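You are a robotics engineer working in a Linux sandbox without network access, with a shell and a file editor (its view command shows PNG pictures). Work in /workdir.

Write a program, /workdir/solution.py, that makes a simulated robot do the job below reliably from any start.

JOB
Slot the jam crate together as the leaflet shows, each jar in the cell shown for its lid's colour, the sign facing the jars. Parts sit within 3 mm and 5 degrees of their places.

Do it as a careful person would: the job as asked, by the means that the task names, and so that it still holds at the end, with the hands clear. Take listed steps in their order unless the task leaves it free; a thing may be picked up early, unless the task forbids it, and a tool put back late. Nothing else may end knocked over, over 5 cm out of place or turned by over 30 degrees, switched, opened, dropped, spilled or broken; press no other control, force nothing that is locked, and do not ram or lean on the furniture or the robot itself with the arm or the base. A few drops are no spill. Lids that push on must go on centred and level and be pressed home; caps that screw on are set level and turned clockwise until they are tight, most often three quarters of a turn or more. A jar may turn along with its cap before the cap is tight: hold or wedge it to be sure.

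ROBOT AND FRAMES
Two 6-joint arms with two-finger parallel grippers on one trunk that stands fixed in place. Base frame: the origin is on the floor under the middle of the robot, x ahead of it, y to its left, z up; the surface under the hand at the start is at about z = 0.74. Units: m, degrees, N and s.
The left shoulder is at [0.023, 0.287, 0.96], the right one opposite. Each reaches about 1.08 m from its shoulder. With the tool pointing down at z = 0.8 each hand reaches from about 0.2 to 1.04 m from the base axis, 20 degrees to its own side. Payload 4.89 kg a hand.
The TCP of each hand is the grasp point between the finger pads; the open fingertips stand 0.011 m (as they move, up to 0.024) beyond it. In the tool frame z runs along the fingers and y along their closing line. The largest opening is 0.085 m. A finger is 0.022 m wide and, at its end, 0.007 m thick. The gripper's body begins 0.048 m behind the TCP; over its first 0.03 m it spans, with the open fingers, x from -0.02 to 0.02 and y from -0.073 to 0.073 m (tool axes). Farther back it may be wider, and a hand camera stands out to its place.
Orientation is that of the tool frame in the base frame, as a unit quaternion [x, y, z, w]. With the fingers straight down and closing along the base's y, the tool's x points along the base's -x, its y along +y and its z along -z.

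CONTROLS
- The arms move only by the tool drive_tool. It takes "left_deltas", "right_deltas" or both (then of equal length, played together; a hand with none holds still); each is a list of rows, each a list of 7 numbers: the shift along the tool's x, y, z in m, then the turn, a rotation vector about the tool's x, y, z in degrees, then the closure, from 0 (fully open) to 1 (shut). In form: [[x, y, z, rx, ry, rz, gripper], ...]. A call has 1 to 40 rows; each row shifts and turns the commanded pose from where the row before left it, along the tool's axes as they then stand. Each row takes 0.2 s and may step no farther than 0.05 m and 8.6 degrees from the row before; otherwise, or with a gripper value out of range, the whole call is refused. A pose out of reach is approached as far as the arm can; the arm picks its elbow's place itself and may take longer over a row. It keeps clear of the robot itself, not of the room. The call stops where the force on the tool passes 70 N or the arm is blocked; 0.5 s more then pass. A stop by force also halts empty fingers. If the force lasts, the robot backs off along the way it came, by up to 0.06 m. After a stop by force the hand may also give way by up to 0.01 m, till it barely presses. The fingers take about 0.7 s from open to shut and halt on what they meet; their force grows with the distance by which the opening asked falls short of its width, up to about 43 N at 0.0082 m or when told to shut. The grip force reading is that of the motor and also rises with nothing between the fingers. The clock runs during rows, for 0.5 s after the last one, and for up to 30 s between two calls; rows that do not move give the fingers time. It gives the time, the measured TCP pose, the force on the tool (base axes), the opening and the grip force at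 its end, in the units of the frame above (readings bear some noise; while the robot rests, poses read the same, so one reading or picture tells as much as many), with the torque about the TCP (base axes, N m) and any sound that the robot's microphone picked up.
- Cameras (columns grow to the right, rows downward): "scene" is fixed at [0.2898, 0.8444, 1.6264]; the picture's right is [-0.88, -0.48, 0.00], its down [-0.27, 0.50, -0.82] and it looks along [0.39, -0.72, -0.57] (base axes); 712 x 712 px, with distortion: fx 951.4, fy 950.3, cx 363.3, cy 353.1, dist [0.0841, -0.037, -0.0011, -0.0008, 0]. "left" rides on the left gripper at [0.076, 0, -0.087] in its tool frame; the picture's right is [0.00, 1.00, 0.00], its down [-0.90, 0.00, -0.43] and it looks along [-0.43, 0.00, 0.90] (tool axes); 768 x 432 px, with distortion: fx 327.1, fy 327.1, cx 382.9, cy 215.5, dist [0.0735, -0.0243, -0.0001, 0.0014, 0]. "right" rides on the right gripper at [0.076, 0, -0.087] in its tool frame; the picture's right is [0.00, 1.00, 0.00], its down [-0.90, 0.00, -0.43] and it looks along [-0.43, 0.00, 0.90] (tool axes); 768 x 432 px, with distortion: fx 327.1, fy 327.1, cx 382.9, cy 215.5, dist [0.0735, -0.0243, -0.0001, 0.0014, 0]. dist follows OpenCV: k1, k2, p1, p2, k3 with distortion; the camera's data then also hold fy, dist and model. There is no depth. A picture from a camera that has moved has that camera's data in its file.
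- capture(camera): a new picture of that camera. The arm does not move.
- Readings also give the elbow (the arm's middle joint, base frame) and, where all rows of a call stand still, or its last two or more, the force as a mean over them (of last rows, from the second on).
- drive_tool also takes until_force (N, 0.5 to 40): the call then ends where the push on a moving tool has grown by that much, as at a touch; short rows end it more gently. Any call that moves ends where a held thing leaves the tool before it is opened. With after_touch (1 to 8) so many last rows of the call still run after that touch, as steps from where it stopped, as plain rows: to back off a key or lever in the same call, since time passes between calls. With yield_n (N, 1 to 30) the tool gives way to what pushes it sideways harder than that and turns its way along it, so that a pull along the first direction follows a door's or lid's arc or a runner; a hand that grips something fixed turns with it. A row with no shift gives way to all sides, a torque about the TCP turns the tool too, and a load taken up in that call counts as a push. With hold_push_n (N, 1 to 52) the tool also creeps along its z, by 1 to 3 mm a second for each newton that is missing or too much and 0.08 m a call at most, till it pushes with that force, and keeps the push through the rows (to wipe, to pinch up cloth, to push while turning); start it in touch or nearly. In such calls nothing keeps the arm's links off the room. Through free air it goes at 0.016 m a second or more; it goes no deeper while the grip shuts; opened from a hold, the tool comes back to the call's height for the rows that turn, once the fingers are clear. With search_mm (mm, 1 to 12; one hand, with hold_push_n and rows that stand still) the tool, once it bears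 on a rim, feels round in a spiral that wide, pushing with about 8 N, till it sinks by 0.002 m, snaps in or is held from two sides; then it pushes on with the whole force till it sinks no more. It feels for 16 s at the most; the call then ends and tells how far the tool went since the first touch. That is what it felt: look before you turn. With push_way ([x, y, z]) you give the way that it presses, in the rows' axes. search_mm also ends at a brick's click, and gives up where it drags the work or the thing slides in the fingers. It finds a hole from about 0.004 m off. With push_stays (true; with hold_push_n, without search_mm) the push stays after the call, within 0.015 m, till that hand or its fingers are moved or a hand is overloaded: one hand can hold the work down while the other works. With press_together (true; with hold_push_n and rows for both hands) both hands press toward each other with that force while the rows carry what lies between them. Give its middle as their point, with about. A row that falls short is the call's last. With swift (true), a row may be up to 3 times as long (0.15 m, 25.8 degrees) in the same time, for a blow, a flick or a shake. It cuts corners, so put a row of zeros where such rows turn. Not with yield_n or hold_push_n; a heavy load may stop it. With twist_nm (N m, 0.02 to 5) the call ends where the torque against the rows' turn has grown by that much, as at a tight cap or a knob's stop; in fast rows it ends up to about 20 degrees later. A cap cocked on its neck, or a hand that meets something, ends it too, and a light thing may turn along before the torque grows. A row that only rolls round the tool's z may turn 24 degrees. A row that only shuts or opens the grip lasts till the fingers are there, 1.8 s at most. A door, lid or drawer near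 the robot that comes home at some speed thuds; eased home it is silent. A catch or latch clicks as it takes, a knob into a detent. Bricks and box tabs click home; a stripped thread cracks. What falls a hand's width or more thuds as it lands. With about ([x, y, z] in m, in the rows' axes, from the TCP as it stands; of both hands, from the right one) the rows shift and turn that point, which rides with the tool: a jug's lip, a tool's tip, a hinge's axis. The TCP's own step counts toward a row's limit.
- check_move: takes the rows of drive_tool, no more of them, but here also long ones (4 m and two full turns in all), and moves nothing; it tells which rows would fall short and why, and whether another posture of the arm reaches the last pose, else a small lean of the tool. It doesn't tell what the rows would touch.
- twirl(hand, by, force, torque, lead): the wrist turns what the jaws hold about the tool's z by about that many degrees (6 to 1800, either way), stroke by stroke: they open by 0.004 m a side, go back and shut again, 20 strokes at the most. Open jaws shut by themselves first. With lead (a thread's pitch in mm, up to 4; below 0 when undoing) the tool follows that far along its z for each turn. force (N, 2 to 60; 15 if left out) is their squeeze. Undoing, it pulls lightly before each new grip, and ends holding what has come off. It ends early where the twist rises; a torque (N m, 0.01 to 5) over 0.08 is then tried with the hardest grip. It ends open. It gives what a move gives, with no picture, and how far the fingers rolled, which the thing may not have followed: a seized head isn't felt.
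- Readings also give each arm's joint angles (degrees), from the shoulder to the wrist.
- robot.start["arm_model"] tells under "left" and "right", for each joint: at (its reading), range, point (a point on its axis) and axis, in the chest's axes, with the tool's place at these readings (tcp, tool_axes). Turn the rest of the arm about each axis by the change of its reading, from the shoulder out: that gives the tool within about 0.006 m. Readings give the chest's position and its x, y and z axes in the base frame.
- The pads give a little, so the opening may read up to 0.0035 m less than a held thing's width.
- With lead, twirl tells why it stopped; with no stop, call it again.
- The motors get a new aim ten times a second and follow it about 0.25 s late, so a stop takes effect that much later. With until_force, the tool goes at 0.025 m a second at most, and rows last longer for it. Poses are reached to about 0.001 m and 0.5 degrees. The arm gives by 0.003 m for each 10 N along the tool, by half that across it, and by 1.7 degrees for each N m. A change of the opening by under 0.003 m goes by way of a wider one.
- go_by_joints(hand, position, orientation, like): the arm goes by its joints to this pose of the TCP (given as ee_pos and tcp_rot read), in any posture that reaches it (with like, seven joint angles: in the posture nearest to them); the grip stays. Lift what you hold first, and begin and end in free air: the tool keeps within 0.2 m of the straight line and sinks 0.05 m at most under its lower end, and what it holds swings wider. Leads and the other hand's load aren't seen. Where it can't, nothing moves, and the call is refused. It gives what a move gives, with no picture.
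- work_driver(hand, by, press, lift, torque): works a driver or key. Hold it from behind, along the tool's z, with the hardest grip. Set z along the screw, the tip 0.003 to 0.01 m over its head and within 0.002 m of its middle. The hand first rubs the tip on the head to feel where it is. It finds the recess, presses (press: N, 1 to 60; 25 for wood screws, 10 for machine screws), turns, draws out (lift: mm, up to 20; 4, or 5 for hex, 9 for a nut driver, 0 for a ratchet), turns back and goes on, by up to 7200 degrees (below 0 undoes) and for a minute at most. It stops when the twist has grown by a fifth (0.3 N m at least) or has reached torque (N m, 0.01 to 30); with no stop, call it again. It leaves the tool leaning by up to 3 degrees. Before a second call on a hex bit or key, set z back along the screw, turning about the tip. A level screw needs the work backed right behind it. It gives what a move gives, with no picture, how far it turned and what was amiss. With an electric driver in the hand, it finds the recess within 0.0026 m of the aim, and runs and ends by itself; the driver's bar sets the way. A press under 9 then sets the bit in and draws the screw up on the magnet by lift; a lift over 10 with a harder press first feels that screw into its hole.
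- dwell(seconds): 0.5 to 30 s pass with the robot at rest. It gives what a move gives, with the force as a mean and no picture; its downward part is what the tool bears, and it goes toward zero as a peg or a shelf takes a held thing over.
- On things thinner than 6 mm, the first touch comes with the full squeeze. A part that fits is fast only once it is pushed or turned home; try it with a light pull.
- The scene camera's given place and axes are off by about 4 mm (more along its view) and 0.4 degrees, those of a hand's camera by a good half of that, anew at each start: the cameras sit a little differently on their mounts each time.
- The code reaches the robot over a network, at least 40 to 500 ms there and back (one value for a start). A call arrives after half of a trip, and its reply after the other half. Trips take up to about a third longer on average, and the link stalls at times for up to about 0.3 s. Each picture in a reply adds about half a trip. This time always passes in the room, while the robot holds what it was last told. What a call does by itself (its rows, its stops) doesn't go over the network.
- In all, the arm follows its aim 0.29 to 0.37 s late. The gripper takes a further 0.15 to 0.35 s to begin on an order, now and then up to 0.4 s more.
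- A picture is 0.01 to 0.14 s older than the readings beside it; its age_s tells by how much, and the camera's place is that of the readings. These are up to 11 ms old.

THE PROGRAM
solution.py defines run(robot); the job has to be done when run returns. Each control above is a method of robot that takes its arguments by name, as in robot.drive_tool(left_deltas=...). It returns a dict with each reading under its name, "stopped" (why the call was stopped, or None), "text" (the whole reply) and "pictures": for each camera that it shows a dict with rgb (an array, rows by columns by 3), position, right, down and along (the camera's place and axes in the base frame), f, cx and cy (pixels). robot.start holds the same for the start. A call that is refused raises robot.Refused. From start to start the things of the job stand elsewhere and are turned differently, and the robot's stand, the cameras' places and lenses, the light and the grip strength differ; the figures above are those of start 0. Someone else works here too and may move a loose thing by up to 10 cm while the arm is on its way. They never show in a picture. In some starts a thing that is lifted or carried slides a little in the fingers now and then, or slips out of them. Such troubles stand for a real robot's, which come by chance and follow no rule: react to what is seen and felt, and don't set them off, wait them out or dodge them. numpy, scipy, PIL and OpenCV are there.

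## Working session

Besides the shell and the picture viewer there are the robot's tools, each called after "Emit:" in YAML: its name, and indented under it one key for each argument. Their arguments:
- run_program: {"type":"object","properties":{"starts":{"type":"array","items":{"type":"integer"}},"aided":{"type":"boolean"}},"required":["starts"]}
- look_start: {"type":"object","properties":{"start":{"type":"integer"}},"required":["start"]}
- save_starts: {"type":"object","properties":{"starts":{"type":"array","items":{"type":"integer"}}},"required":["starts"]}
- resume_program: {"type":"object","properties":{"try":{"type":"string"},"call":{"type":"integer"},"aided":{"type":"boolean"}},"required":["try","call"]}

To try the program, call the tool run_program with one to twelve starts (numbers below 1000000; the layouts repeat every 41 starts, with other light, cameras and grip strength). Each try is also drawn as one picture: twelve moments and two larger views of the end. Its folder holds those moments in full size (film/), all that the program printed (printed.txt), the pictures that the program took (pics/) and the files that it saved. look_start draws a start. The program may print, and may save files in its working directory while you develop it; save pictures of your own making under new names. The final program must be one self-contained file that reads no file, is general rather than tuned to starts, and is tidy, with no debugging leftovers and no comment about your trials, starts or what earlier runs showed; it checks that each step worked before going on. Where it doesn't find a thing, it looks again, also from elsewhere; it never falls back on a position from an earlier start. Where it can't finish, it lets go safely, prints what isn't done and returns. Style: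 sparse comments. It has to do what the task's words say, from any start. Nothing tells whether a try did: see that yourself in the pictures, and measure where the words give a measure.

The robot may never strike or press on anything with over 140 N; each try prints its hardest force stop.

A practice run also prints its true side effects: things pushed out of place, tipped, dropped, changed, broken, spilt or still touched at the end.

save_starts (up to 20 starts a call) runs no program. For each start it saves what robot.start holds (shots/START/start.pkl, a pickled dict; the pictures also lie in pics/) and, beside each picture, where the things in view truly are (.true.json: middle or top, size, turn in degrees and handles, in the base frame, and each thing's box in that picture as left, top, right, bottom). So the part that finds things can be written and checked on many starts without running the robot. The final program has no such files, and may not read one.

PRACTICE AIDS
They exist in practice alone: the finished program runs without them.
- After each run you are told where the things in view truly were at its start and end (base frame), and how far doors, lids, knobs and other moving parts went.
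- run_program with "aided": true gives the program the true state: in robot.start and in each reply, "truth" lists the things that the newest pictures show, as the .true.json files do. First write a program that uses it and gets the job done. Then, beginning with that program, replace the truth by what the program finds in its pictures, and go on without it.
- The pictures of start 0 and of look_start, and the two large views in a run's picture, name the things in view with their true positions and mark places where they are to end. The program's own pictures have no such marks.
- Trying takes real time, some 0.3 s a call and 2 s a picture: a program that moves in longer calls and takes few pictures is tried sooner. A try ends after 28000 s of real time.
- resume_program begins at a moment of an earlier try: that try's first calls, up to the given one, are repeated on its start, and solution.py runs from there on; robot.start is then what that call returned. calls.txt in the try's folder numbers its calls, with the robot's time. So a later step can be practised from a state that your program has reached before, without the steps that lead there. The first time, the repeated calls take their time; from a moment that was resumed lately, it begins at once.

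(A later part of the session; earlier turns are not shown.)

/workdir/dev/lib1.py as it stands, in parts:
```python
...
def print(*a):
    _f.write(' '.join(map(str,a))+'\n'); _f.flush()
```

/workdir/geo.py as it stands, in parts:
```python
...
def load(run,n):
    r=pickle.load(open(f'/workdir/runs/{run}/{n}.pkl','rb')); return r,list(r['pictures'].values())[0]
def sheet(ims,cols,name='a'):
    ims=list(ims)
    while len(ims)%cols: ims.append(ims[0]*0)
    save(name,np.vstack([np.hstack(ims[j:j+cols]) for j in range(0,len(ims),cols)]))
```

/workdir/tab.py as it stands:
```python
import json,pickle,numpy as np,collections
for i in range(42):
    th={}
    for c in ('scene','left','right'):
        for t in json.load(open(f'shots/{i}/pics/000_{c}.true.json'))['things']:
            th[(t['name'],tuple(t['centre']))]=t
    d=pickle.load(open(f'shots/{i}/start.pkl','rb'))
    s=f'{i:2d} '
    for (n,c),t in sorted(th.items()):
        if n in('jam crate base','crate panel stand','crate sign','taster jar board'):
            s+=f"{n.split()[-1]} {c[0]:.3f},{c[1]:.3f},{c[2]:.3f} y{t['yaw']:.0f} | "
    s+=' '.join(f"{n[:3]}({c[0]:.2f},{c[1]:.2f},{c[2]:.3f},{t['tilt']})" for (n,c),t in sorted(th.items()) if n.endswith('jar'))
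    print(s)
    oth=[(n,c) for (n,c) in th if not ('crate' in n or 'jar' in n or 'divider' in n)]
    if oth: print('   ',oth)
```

View /workdir/start0/pics/000_scene.png

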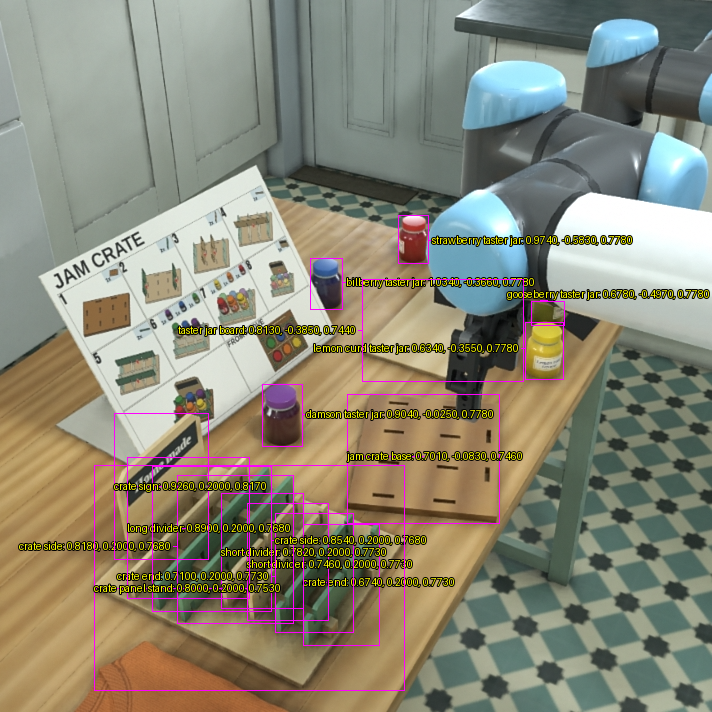

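```bash
cd /workdir; python tab.py | cut -c1-330; python - <<'E'
from geo import *
ims=[]
for s in (2,9):
    for n in ('L0','R0','R2'):
        r,p=load(f'008_start{s}',n); ims.append(p['rgb'])
sheet([ims[i] for i in (0,3,1,4,2,5)],2,'a')
E
```

```text
 0 stand 0.800,0.200,0.753 y-90 | sign 0.926,0.200,0.817 y-90 | base 0.701,-0.083,0.746 y111 | board 0.813,-0.385,0.744 y-90 | bil(1.03,-0.37,0.778,0) dam(0.90,-0.03,0.778,0) goo(0.68,-0.50,0.778,0) lem(0.63,-0.35,0.778,0) str(0.97,-0.58,0.778,0)
 1 stand 0.801,0.392,0.753 y-87 | sign 0.927,0.399,0.817 y-87 | base 0.849,0.079,0.746 y-91 | apr(0.73,-0.13,0.786,0) bil(0.65,0.02,0.778,0) dam(0.87,-0.39,0.778,0) goo(0.87,-0.18,0.786,0) lem(0.98,-0.39,0.778,0) str(1.08,-0.30,0.778,0)
 2 stand 0.800,0.400,0.753 y-90 | sign 0.926,0.400,0.817 y-90 | base 0.823,0.126,0.746 y-92 | apr(0.66,-0.34,0.778,0) bil(0.78,-0.10,0.786,0) dam(0.65,-0.03,0.778,0) goo(0.84,-0.41,0.778,0) lem(0.89,-0.31,0.786,0) str(0.89,-0.12,0.786,0)
 3 sign 0.976,0.350,0.817 y-90 | base 0.747,0.018,0.746 y-4 | board 0.855,-0.240,0.744 y-90 | apr(0.97,0.07,0.778,0) bil(0.81,-0.45,0.778,0) dam(1.09,-0.29,0.778,0) goo(0.86,-0.21,0.786,0) lem(0.72,-0.33,0.778,0) str(0.92,-0.39,0.782,11)
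 4 stand 0.800,0.250,0.753 y-90 | sign 0.926,0.250,0.817 y-90 | base 0.846,-0.020,0.746 y-101 | apr(0.81,-0.44,0.786,0) bil(0.69,-0.44,0.782,11) dam(0.68,-0.21,0.778,0) goo(0.66,-0.30,0.778,0) lem(0.92,-0.55,0.778,0) str(0.78,-0.28,0.786,0)
 5 stand 0.800,0.300,0.753 y-90 | sign 0.926,0.300,0.817 y-90 | base 0.825,0.013,0.746 y74 | apr(0.63,-0.15,0.778,0) bil(0.69,-0.49,0.778,0) dam(0.90,-0.36,0.786,0) goo(0.65,-0.28,0.778,0) lem(0.79,-0.42,0.786,0) str(0.80,-0.29,0.786,0)
 6 sign 0.926,0.250,0.817 y-90 | base 0.785,-0.045,0.746 y-108 | board 0.805,-0.340,0.744 y-90 | apr(0.64,-0.25,0.778,0) bil(0.77,-0.39,0.786,0) dam(1.04,-0.39,0.778,0) goo(0.86,-0.49,0.783,13) lem(0.67,-0.36,0.778,0) str(0.81,-0.27,0.786,0)
 7 stand 0.800,0.350,0.753 y-90 | sign 0.926,0.350,0.817 y-90 | base 0.815,0.052,0.746 y-93 | board 0.805,-0.240,0.744 y-90 | apr(0.72,-0.13,0.786,0) bil(0.83,-0.15,0.786,0) dam(0.63,-0.19,0.778,0) lem(0.73,-0.24,0.786,0) str(0.88,-0.34,0.786,0)
 8 stand 0.850,0.300,0.753 y-90 | sign 0.976,0.300,0.817 y-90 | base 0.883,0.015,0.746 y-89 | apr(0.71,-0.09,0.778,0) bil(0.79,-0.35,0.786,0) dam(0.81,-0.17,0.786,0) goo(0.96,-0.51,0.778,0) lem(0.96,-0.41,0.782,13) str(0.68,-0.23,0.778,0)
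 9 sign 0.976,0.300,0.817 y-90 | base 0.740,0.002,0.746 y-84 | apr(0.71,-0.20,0.778,0) bil(0.82,-0.25,0.786,0) dam(1.08,-0.37,0.778,0) goo(0.69,-0.39,0.778,0) lem(0.94,-0.44,0.782,13) str(0.81,-0.36,0.786,0)
10 sign 0.916,0.276,0.817 y-99 | base 0.847,0.002,0.746 y-90 | board 0.805,-0.290,0.744 y-90 | apr(0.92,-0.49,0.778,0) bil(0.65,-0.06,0.778,0) dam(0.92,-0.20,0.782,10) goo(0.66,-0.29,0.778,0) lem(0.78,-0.48,0.778,0) str(0.64,-0.17,0.778,0)
11 sign 0.926,0.250,0.817 y-90 | base 0.849,-0.020,0.746 y-99 | board 0.805,-0.340,0.744 y-90 | apr(0.72,-0.22,0.786,0) bil(0.94,-0.25,0.778,0) dam(0.63,-0.23,0.778,0) goo(0.66,-0.44,0.778,0) lem(0.79,-0.49,0.782,12) str(0.82,-0.21,0.786,0)
12 sign 0.926,0.200,0.817 y-90 | base 0.744,-0.078,0.746 y-151 | board 0.805,-0.390,0.744 y-90 | apr(0.69,-0.39,0.782,10) bil(0.82,-0.60,0.778,0) dam(0.94,-0.32,0.778,0) goo(0.79,-0.45,0.786,0) lem(0.66,-0.47,0.778,0) str(1.02,-0.42,0.778,0)
13 sign 0.977,0.230,0.817 y-90 | base 0.896,-0.064,0.746 y-83 | board 0.859,-0.394,0.744 y-89 | apr(0.67,-0.10,0.778,0) bil(0.68,-0.48,0.778,0) dam(0.94,-0.30,0.786,0) goo(0.93,-0.40,0.786,0) lem(1.01,-0.57,0.778,0) str(0.72,-0.24,0.778,0)
14 stand 0.850,0.400,0.753 y-90 | sign 0.976,0.400,0.817 y-90 | base 0.888,0.149,0.746 y175 | apr(0.70,0.08,0.778,0) bil(0.88,-0.20,0.786,0) dam(1.11,-0.30,0.778,0) goo(0.79,-0.35,0.782,11) lem(0.78,-0.09,0.786,0) str(0.91,-0.05,0.784,18)
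15 stand 0.800,0.250,0.753 y-90 | sign 0.926,0.250,0.817 y-90 | base 0.813,-0.007,0.746 y-89 | apr(0.74,-0.55,0.778,0) bil(0.62,-0.34,0.778,0) dam(0.63,-0.15,0.778,0) goo(0.65,-0.24,0.778,0) lem(0.90,-0.53,0.778,0) str(0.84,-0.39,0.786,0)
16 stand 0.800,0.400,0.753 y-90 | sign 0.926,0.400,0.817 y-90 | base 0.818,0.129,0.746 y-98 | apr(0.64,-0.01,0.778,0) bil(0.64,-0.11,0.778,0) dam(0.73,-0.08,0.786,0) goo(0.72,-0.29,0.786,0) lem(1.01,-0.29,0.778,0) str(0.79,-0.22,0.786,0)
17 sign 0.926,0.250,0.817 y-90 | base 0.825,-0.051,0.746 y-99 | board 0.805,-0.340,0.744 y-90 | apr(0.76,-0.32,0.786,0) bil(0.64,-0.16,0.778,0) dam(0.67,-0.36,0.778,0) goo(1.00,-0.34,0.778,0) lem(0.89,-0.35,0.786,0) str(0.91,-0.56,0.778,0)
18 stand 0.799,0.192,0.753 y-93 | sign 0.925,0.185,0.817 y-93 | base 0.834,-0.078,0.746 y-91 | apr(0.97,-0.35,0.778,0) bil(0.86,-0.42,0.786,0) dam(0.64,-0.20,0.778,0) goo(0.69,-0.47,0.778,0) lem(0.78,-0.46,0.786,0) str(0.88,-0.57,0.778,0)
19 stand 0.800,0.350,0.753 y-90 | sign 0.926,0.350,0.817 y-90 | base 0.717,0.060,0.746 y6 | apr(0.90,0.06,0.778,0) bil(0.64,-0.30,0.778,0) dam(0.81,-0.43,0.778,0) goo(0.85,-0.24,0.786,0) lem(0.73,-0.12,0.786,0) str(0.94,-0.25,0.778,0)
20 stand 0.800,0.305,0.753 y-89 | sign 0.926,0.306,0.817 y-89 | base 0.819,0.010,0.746 y-88 | apr(0.76,-0.50,0.778,0) bil(0.89,-0.38,0.786,0) dam(0.96,-0.48,0.778,0) goo(0.64,-0.12,0.778,0) lem(0.78,-0.38,0.786,0) str(0.91,-0.22,0.783,15)
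21 sign 0.976,0.250,0.817 y-90 | base 0.741,-0.013,0.746 y-98 | board 0.855,-0.340,0.744 y-90 | apr(0.89,-0.21,0.786,0) bil(0.71,-0.30,0.778,0) dam(0.72,-0.43,0.778,0) goo(0.84,-0.35,0.786,0) lem(0.89,-0.53,0.778,0) str(0.96,-0.10,0.778,0)
22 sign 0.926,0.300,0.817 y-90 | base 0.751,0.013,0.746 y-32 | board 0.805,-0.290,0.744 y-90 | apr(1.03,-0.29,0.778,0) bil(0.77,-0.43,0.783,16) dam(0.68,-0.45,0.778,0) goo(0.64,-0.28,0.778,0) lem(0.74,-0.18,0.786,0) str(0.81,-0.32,0.786,0)
23 sign 0.926,0.400,0.817 y-90 | base 0.816,0.110,0.746 y-90 | board 0.805,-0.190,0.744 y-90 | apr(0.63,0.06,0.778,0) bil(0.65,-0.20,0.778,0) dam(0.66,-0.07,0.778,0) goo(0.73,-0.33,0.783,17) lem(0.86,-0.33,0.783,17) str(0.93,-0.06,0.778,0)
24 stand 0.793,0.289,0.753 y-95 | sign 0.918,0.279,0.817 y-95 | base 0.753,0.006,0.746 y4 | apr(0.82,-0.17,0.786,0) bil(0.91,-0.20,0.783,16) dam(1.09,-0.37,0.778,0) goo(0.84,-0.49,0.778,0) lem(0.66,-0.43,0.778,0) str(0.86,-0.36,0.786,0)
25 stand 0.800,0.300,0.753 y-90 | sign 0.926,0.300,0.817 y-90 | base 0.813,-0.010,0.746 y0 | apr(0.66,-0.17,0.778,0) bil(0.78,-0.29,0.786,0) dam(0.77,-0.20,0.786,0) goo(0.82,-0.38,0.786,0) lem(0.65,-0.33,0.778,0) str(0.92,-0.29,0.782,11)
26 stand 0.850,0.350,0.753 y-90 | sign 0.976,0.350,0.817 y-90 | base 0.878,0.072,0.746 y81 | apr(0.82,-0.21,0.786,0) bil(0.69,-0.25,0.778,0) dam(1.05,-0.37,0.778,0) goo(0.90,-0.31,0.786,0) lem(0.68,-0.40,0.778,0) str(1.03,-0.26,0.778,0)
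27 sign 0.926,0.300,0.817 y-90 | base 0.822,0.034,0.746 y96 | board 0.814,-0.299,0.744 y-91 | apr(0.66,-0.02,0.778,0) bil(0.75,-0.24,0.786,0) dam(0.87,-0.15,0.783,14) goo(0.67,-0.34,0.778,0) lem(0.88,-0.50,0.778,0) str(1.02,-0.37,0.778,0)
28 sign 0.927,0.304,0.817 y-88 | base 0.826,-0.001,0.746 y-80 | board 0.805,-0.290,0.744 y-90 | apr(0.94,-0.48,0.778,0) bil(0.98,-0.33,0.778,0) dam(0.65,-0.15,0.778,0) goo(0.66,-0.36,0.778,0) lem(0.79,-0.28,0.786,0) str(0.75,-0.43,0.784,20)
29 sign 0.925,0.365,0.817 y-93 | base 0.683,0.075,0.746 y84 | board 0.798,-0.236,0.744 y-93 | apr(0.87,0.15,0.778,0) bil(0.73,-0.38,0.783,14) dam(0.94,0.05,0.778,0) goo(0.97,-0.43,0.778,0) lem(0.63,-0.35,0.778,0) str(0.68,-0.14,0.778,0)
30 sign 0.926,0.400,0.817 y-90 | base 0.846,0.095,0.746 y-84 | board 0.805,-0.190,0.744 y-90 | apr(0.65,0.09,0.778,0) bil(0.64,-0.05,0.778,0) dam(0.76,-0.10,0.786,0) goo(0.79,-0.39,0.778,0) lem(0.67,-0.37,0.778,0) str(0.64,-0.14,0.778,0)
31 stand 0.800,0.300,0.753 y-90 | sign 0.926,0.300,0.817 y-90 | base 0.828,-0.009,0.746 y-79 | apr(1.01,-0.26,0.778,0) bil(0.62,-0.02,0.778,0) dam(0.66,-0.34,0.778,0) goo(0.85,-0.35,0.786,0) lem(0.85,-0.50,0.778,0) str(0.93,-0.36,0.778,0)
32 stand 0.800,0.350,0.753 y-90 | sign 0.926,0.350,0.817 y-90 | base 0.824,0.072,0.746 y-93 | apr(0.88,-0.43,0.778,0) bil(0.72,-0.25,0.786,0) dam(0.64,-0.07,0.778,0) goo(0.70,-0.34,0.783,13) lem(0.83,-0.12,0.786,0) str(0.94,-0.30,0.778,0)
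33 stand 0.800,0.400,0.753 y-90 | sign 0.926,0.400,0.817 y-90 | base 0.832,0.093,0.746 y-89 | apr(0.61,0.11,0.778,0) bil(0.77,-0.09,0.786,0) dam(0.94,-0.24,0.778,0) goo(0.66,-0.04,0.778,0) lem(0.75,-0.20,0.786,0) str(0.91,-0.38,0.778,0)
34 sign 0.926,0.400,0.817 y-90 | base 0.738,0.108,0.746 y48 | board 0.805,-0.190,0.744 y-90 | apr(0.76,-0.16,0.786,0) bil(0.66,-0.11,0.778,0) dam(1.06,-0.18,0.778,0) goo(0.95,-0.40,0.778,0) lem(0.66,-0.28,0.778,0) str(0.85,-0.14,0.786,0)
35 sign 0.977,0.392,0.817 y-88 | base 0.829,0.123,0.746 y-10 | board 0.858,-0.175,0.744 y-91 | apr(0.79,-0.13,0.786,0) bil(0.81,-0.25,0.786,0) dam(0.94,-0.06,0.786,0) goo(0.70,-0.25,0.778,0) lem(0.96,-0.27,0.783,16) str(0.95,-0.40,0.778,0)
36 stand 0.850,0.300,0.753 y-90 | sign 0.976,0.300,0.817 y-90 | base 0.785,0.012,0.746 y3 | apr(0.69,-0.38,0.778,0) bil(0.90,-0.27,0.786,0) dam(0.68,-0.24,0.778,0) goo(0.70,-0.16,0.778,0) lem(0.99,-0.48,0.778,0) str(0.99,-0.34,0.778,0)
37 stand 0.800,0.200,0.753 y-90 | sign 0.926,0.200,0.817 y-90 | base 0.808,-0.095,0.746 y-95 | apr(0.66,-0.40,0.778,0) bil(0.77,-0.43,0.786,0) dam(0.64,-0.12,0.778,0) goo(1.09,-0.48,0.778,0) lem(0.92,-0.28,0.782,12) str(0.86,-0.53,0.784,17)
38 stand 0.800,0.300,0.753 y-90 | sign 0.926,0.300,0.817 y-90 | base 0.765,0.062,0.746 y179 | apr(0.61,-0.09,0.778,0) bil(0.84,-0.27,0.786,0) dam(0.70,-0.20,0.783,14) goo(0.94,-0.26,0.778,0) lem(1.03,-0.44,0.778,0) str(0.69,-0.39,0.786,0)
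39 sign 0.976,0.200,0.817 y-90 | base 0.881,-0.094,0.746 y-84 | board 0.889,-0.396,0.744 y-85 | apr(0.68,-0.26,0.778,0) bil(0.72,-0.18,0.778,0) dam(0.84,-0.29,0.786,0) goo(0.68,-0.41,0.778,0) lem(0.99,-0.30,0.783,14) str(0.98,-0.48,0.786,0)
40 stand 0.850,0.350,0.753 y-90 | sign 0.976,0.350,0.817 y-90 | base 0.772,0.068,0.746 y100 | apr(0.69,-0.31,0.778,0) bil(0.71,-0.12,0.778,0) dam(0.94,0.10,0.778,0) goo(0.82,-0.13,0.786,0) lem(1.06,-0.24,0.778,0) str(0.94,-0.34,0.786,0)
41 sign 0.926,0.200,0.817 y-90 | base 0.701,-0.083,0.746 y111 | board 0.813,-0.385,0.744 y-90 | apr(0.79,-0.50,0.786,0) bil(1.03,-0.37,0.778,0) dam(0.90,-0.03,0.778,0) goo(0.68,-0.50,0.778,0) lem(0.63,-0.35,0.778,0) str(0.97,-0.58,0.778,0)
```

View /workdir/view/a.png

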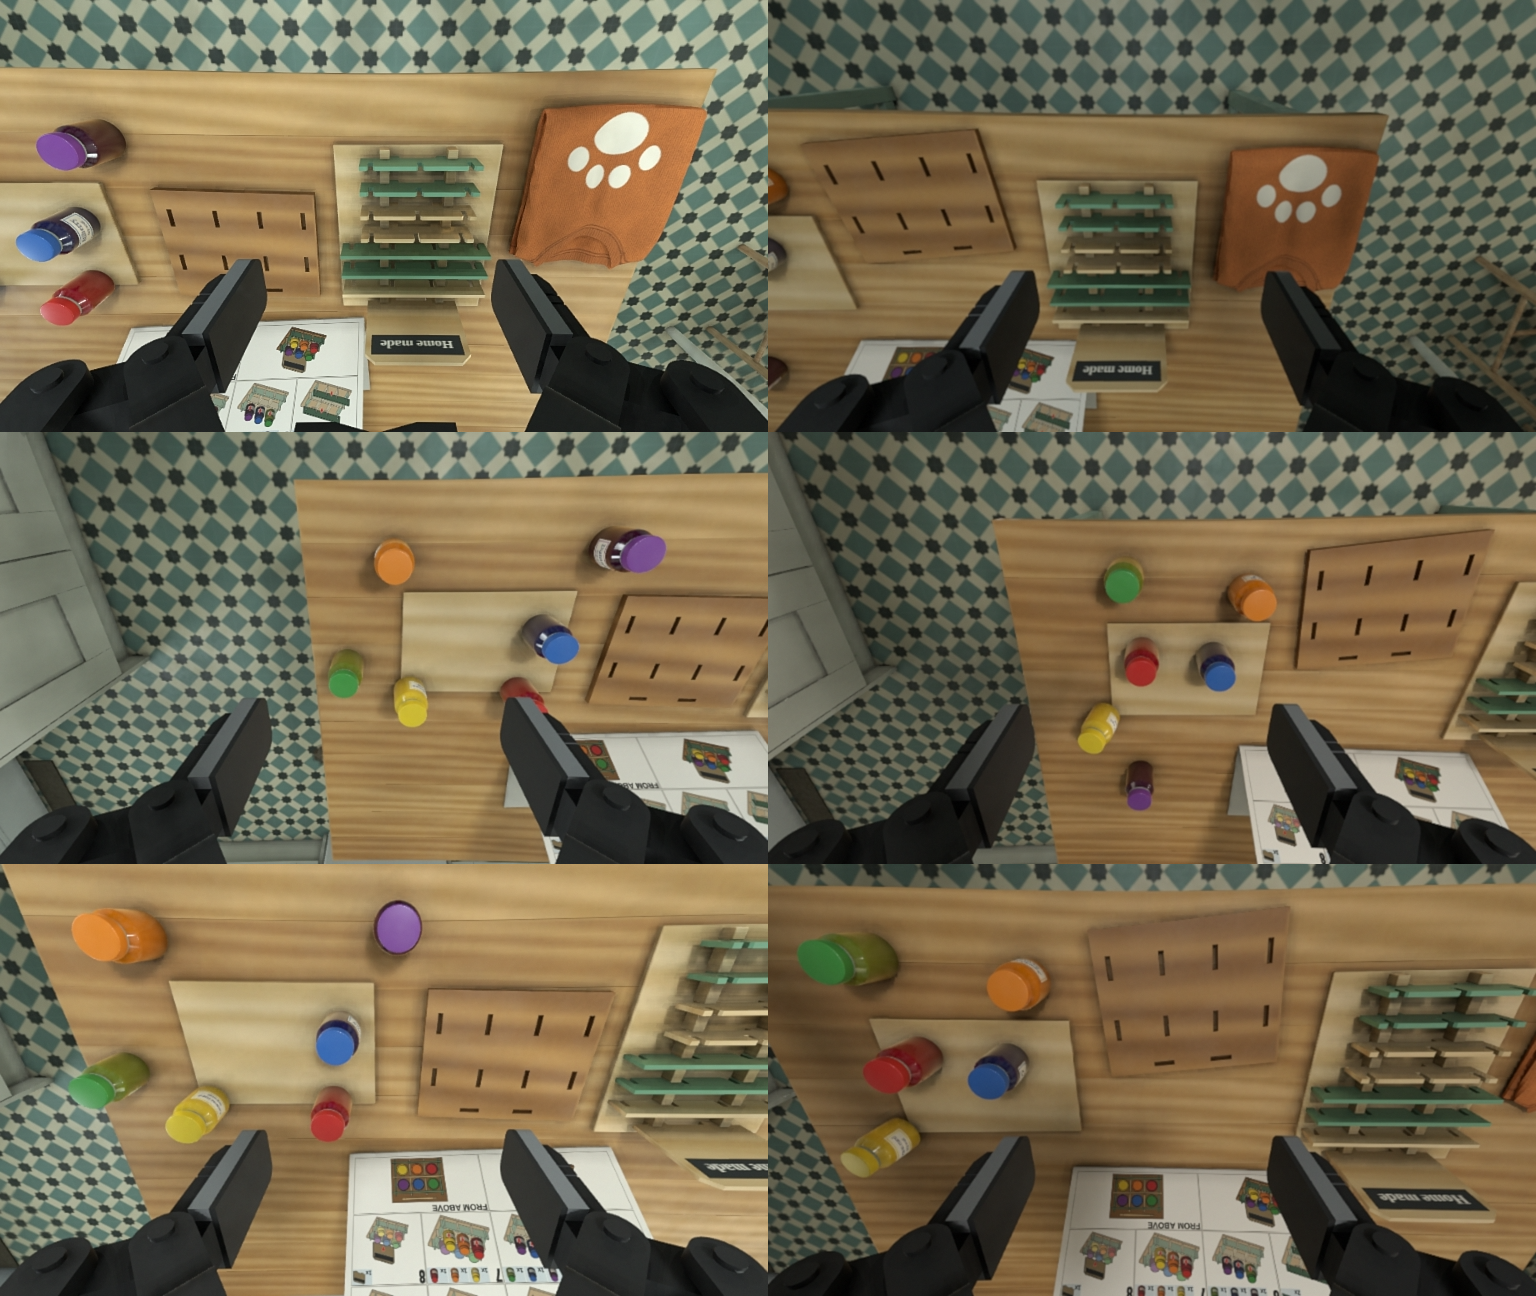

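```bash
cd /workdir; python - <<'E'
from geo import *
ims=[]
for run,n in (('008_start2','P0'),('008_start9','J1a'),('008_start9','J1h'),('008_start11','Tlema'),('007_start7','b'),('004_start7','h0')):
    r,p=load(run,n); ims.append(p['rgb'])
sheet(ims,2,'a')
print(list(p.keys())); print(r['truth'][0])
E
```

```text
['position', 'right', 'down', 'along', 'f', 'cx', 'cy', 'fy', 'dist', 'model', 'age_s', 'rgb']
{'name': 'jam crate base', 'centre': [0.815, 0.052, 0.746], 'size': [0.236, 0.193, 0.012], 'yaw': -93.0, 'tilt': 0, 'foot_top_z': [0.74, 0.752]}
```

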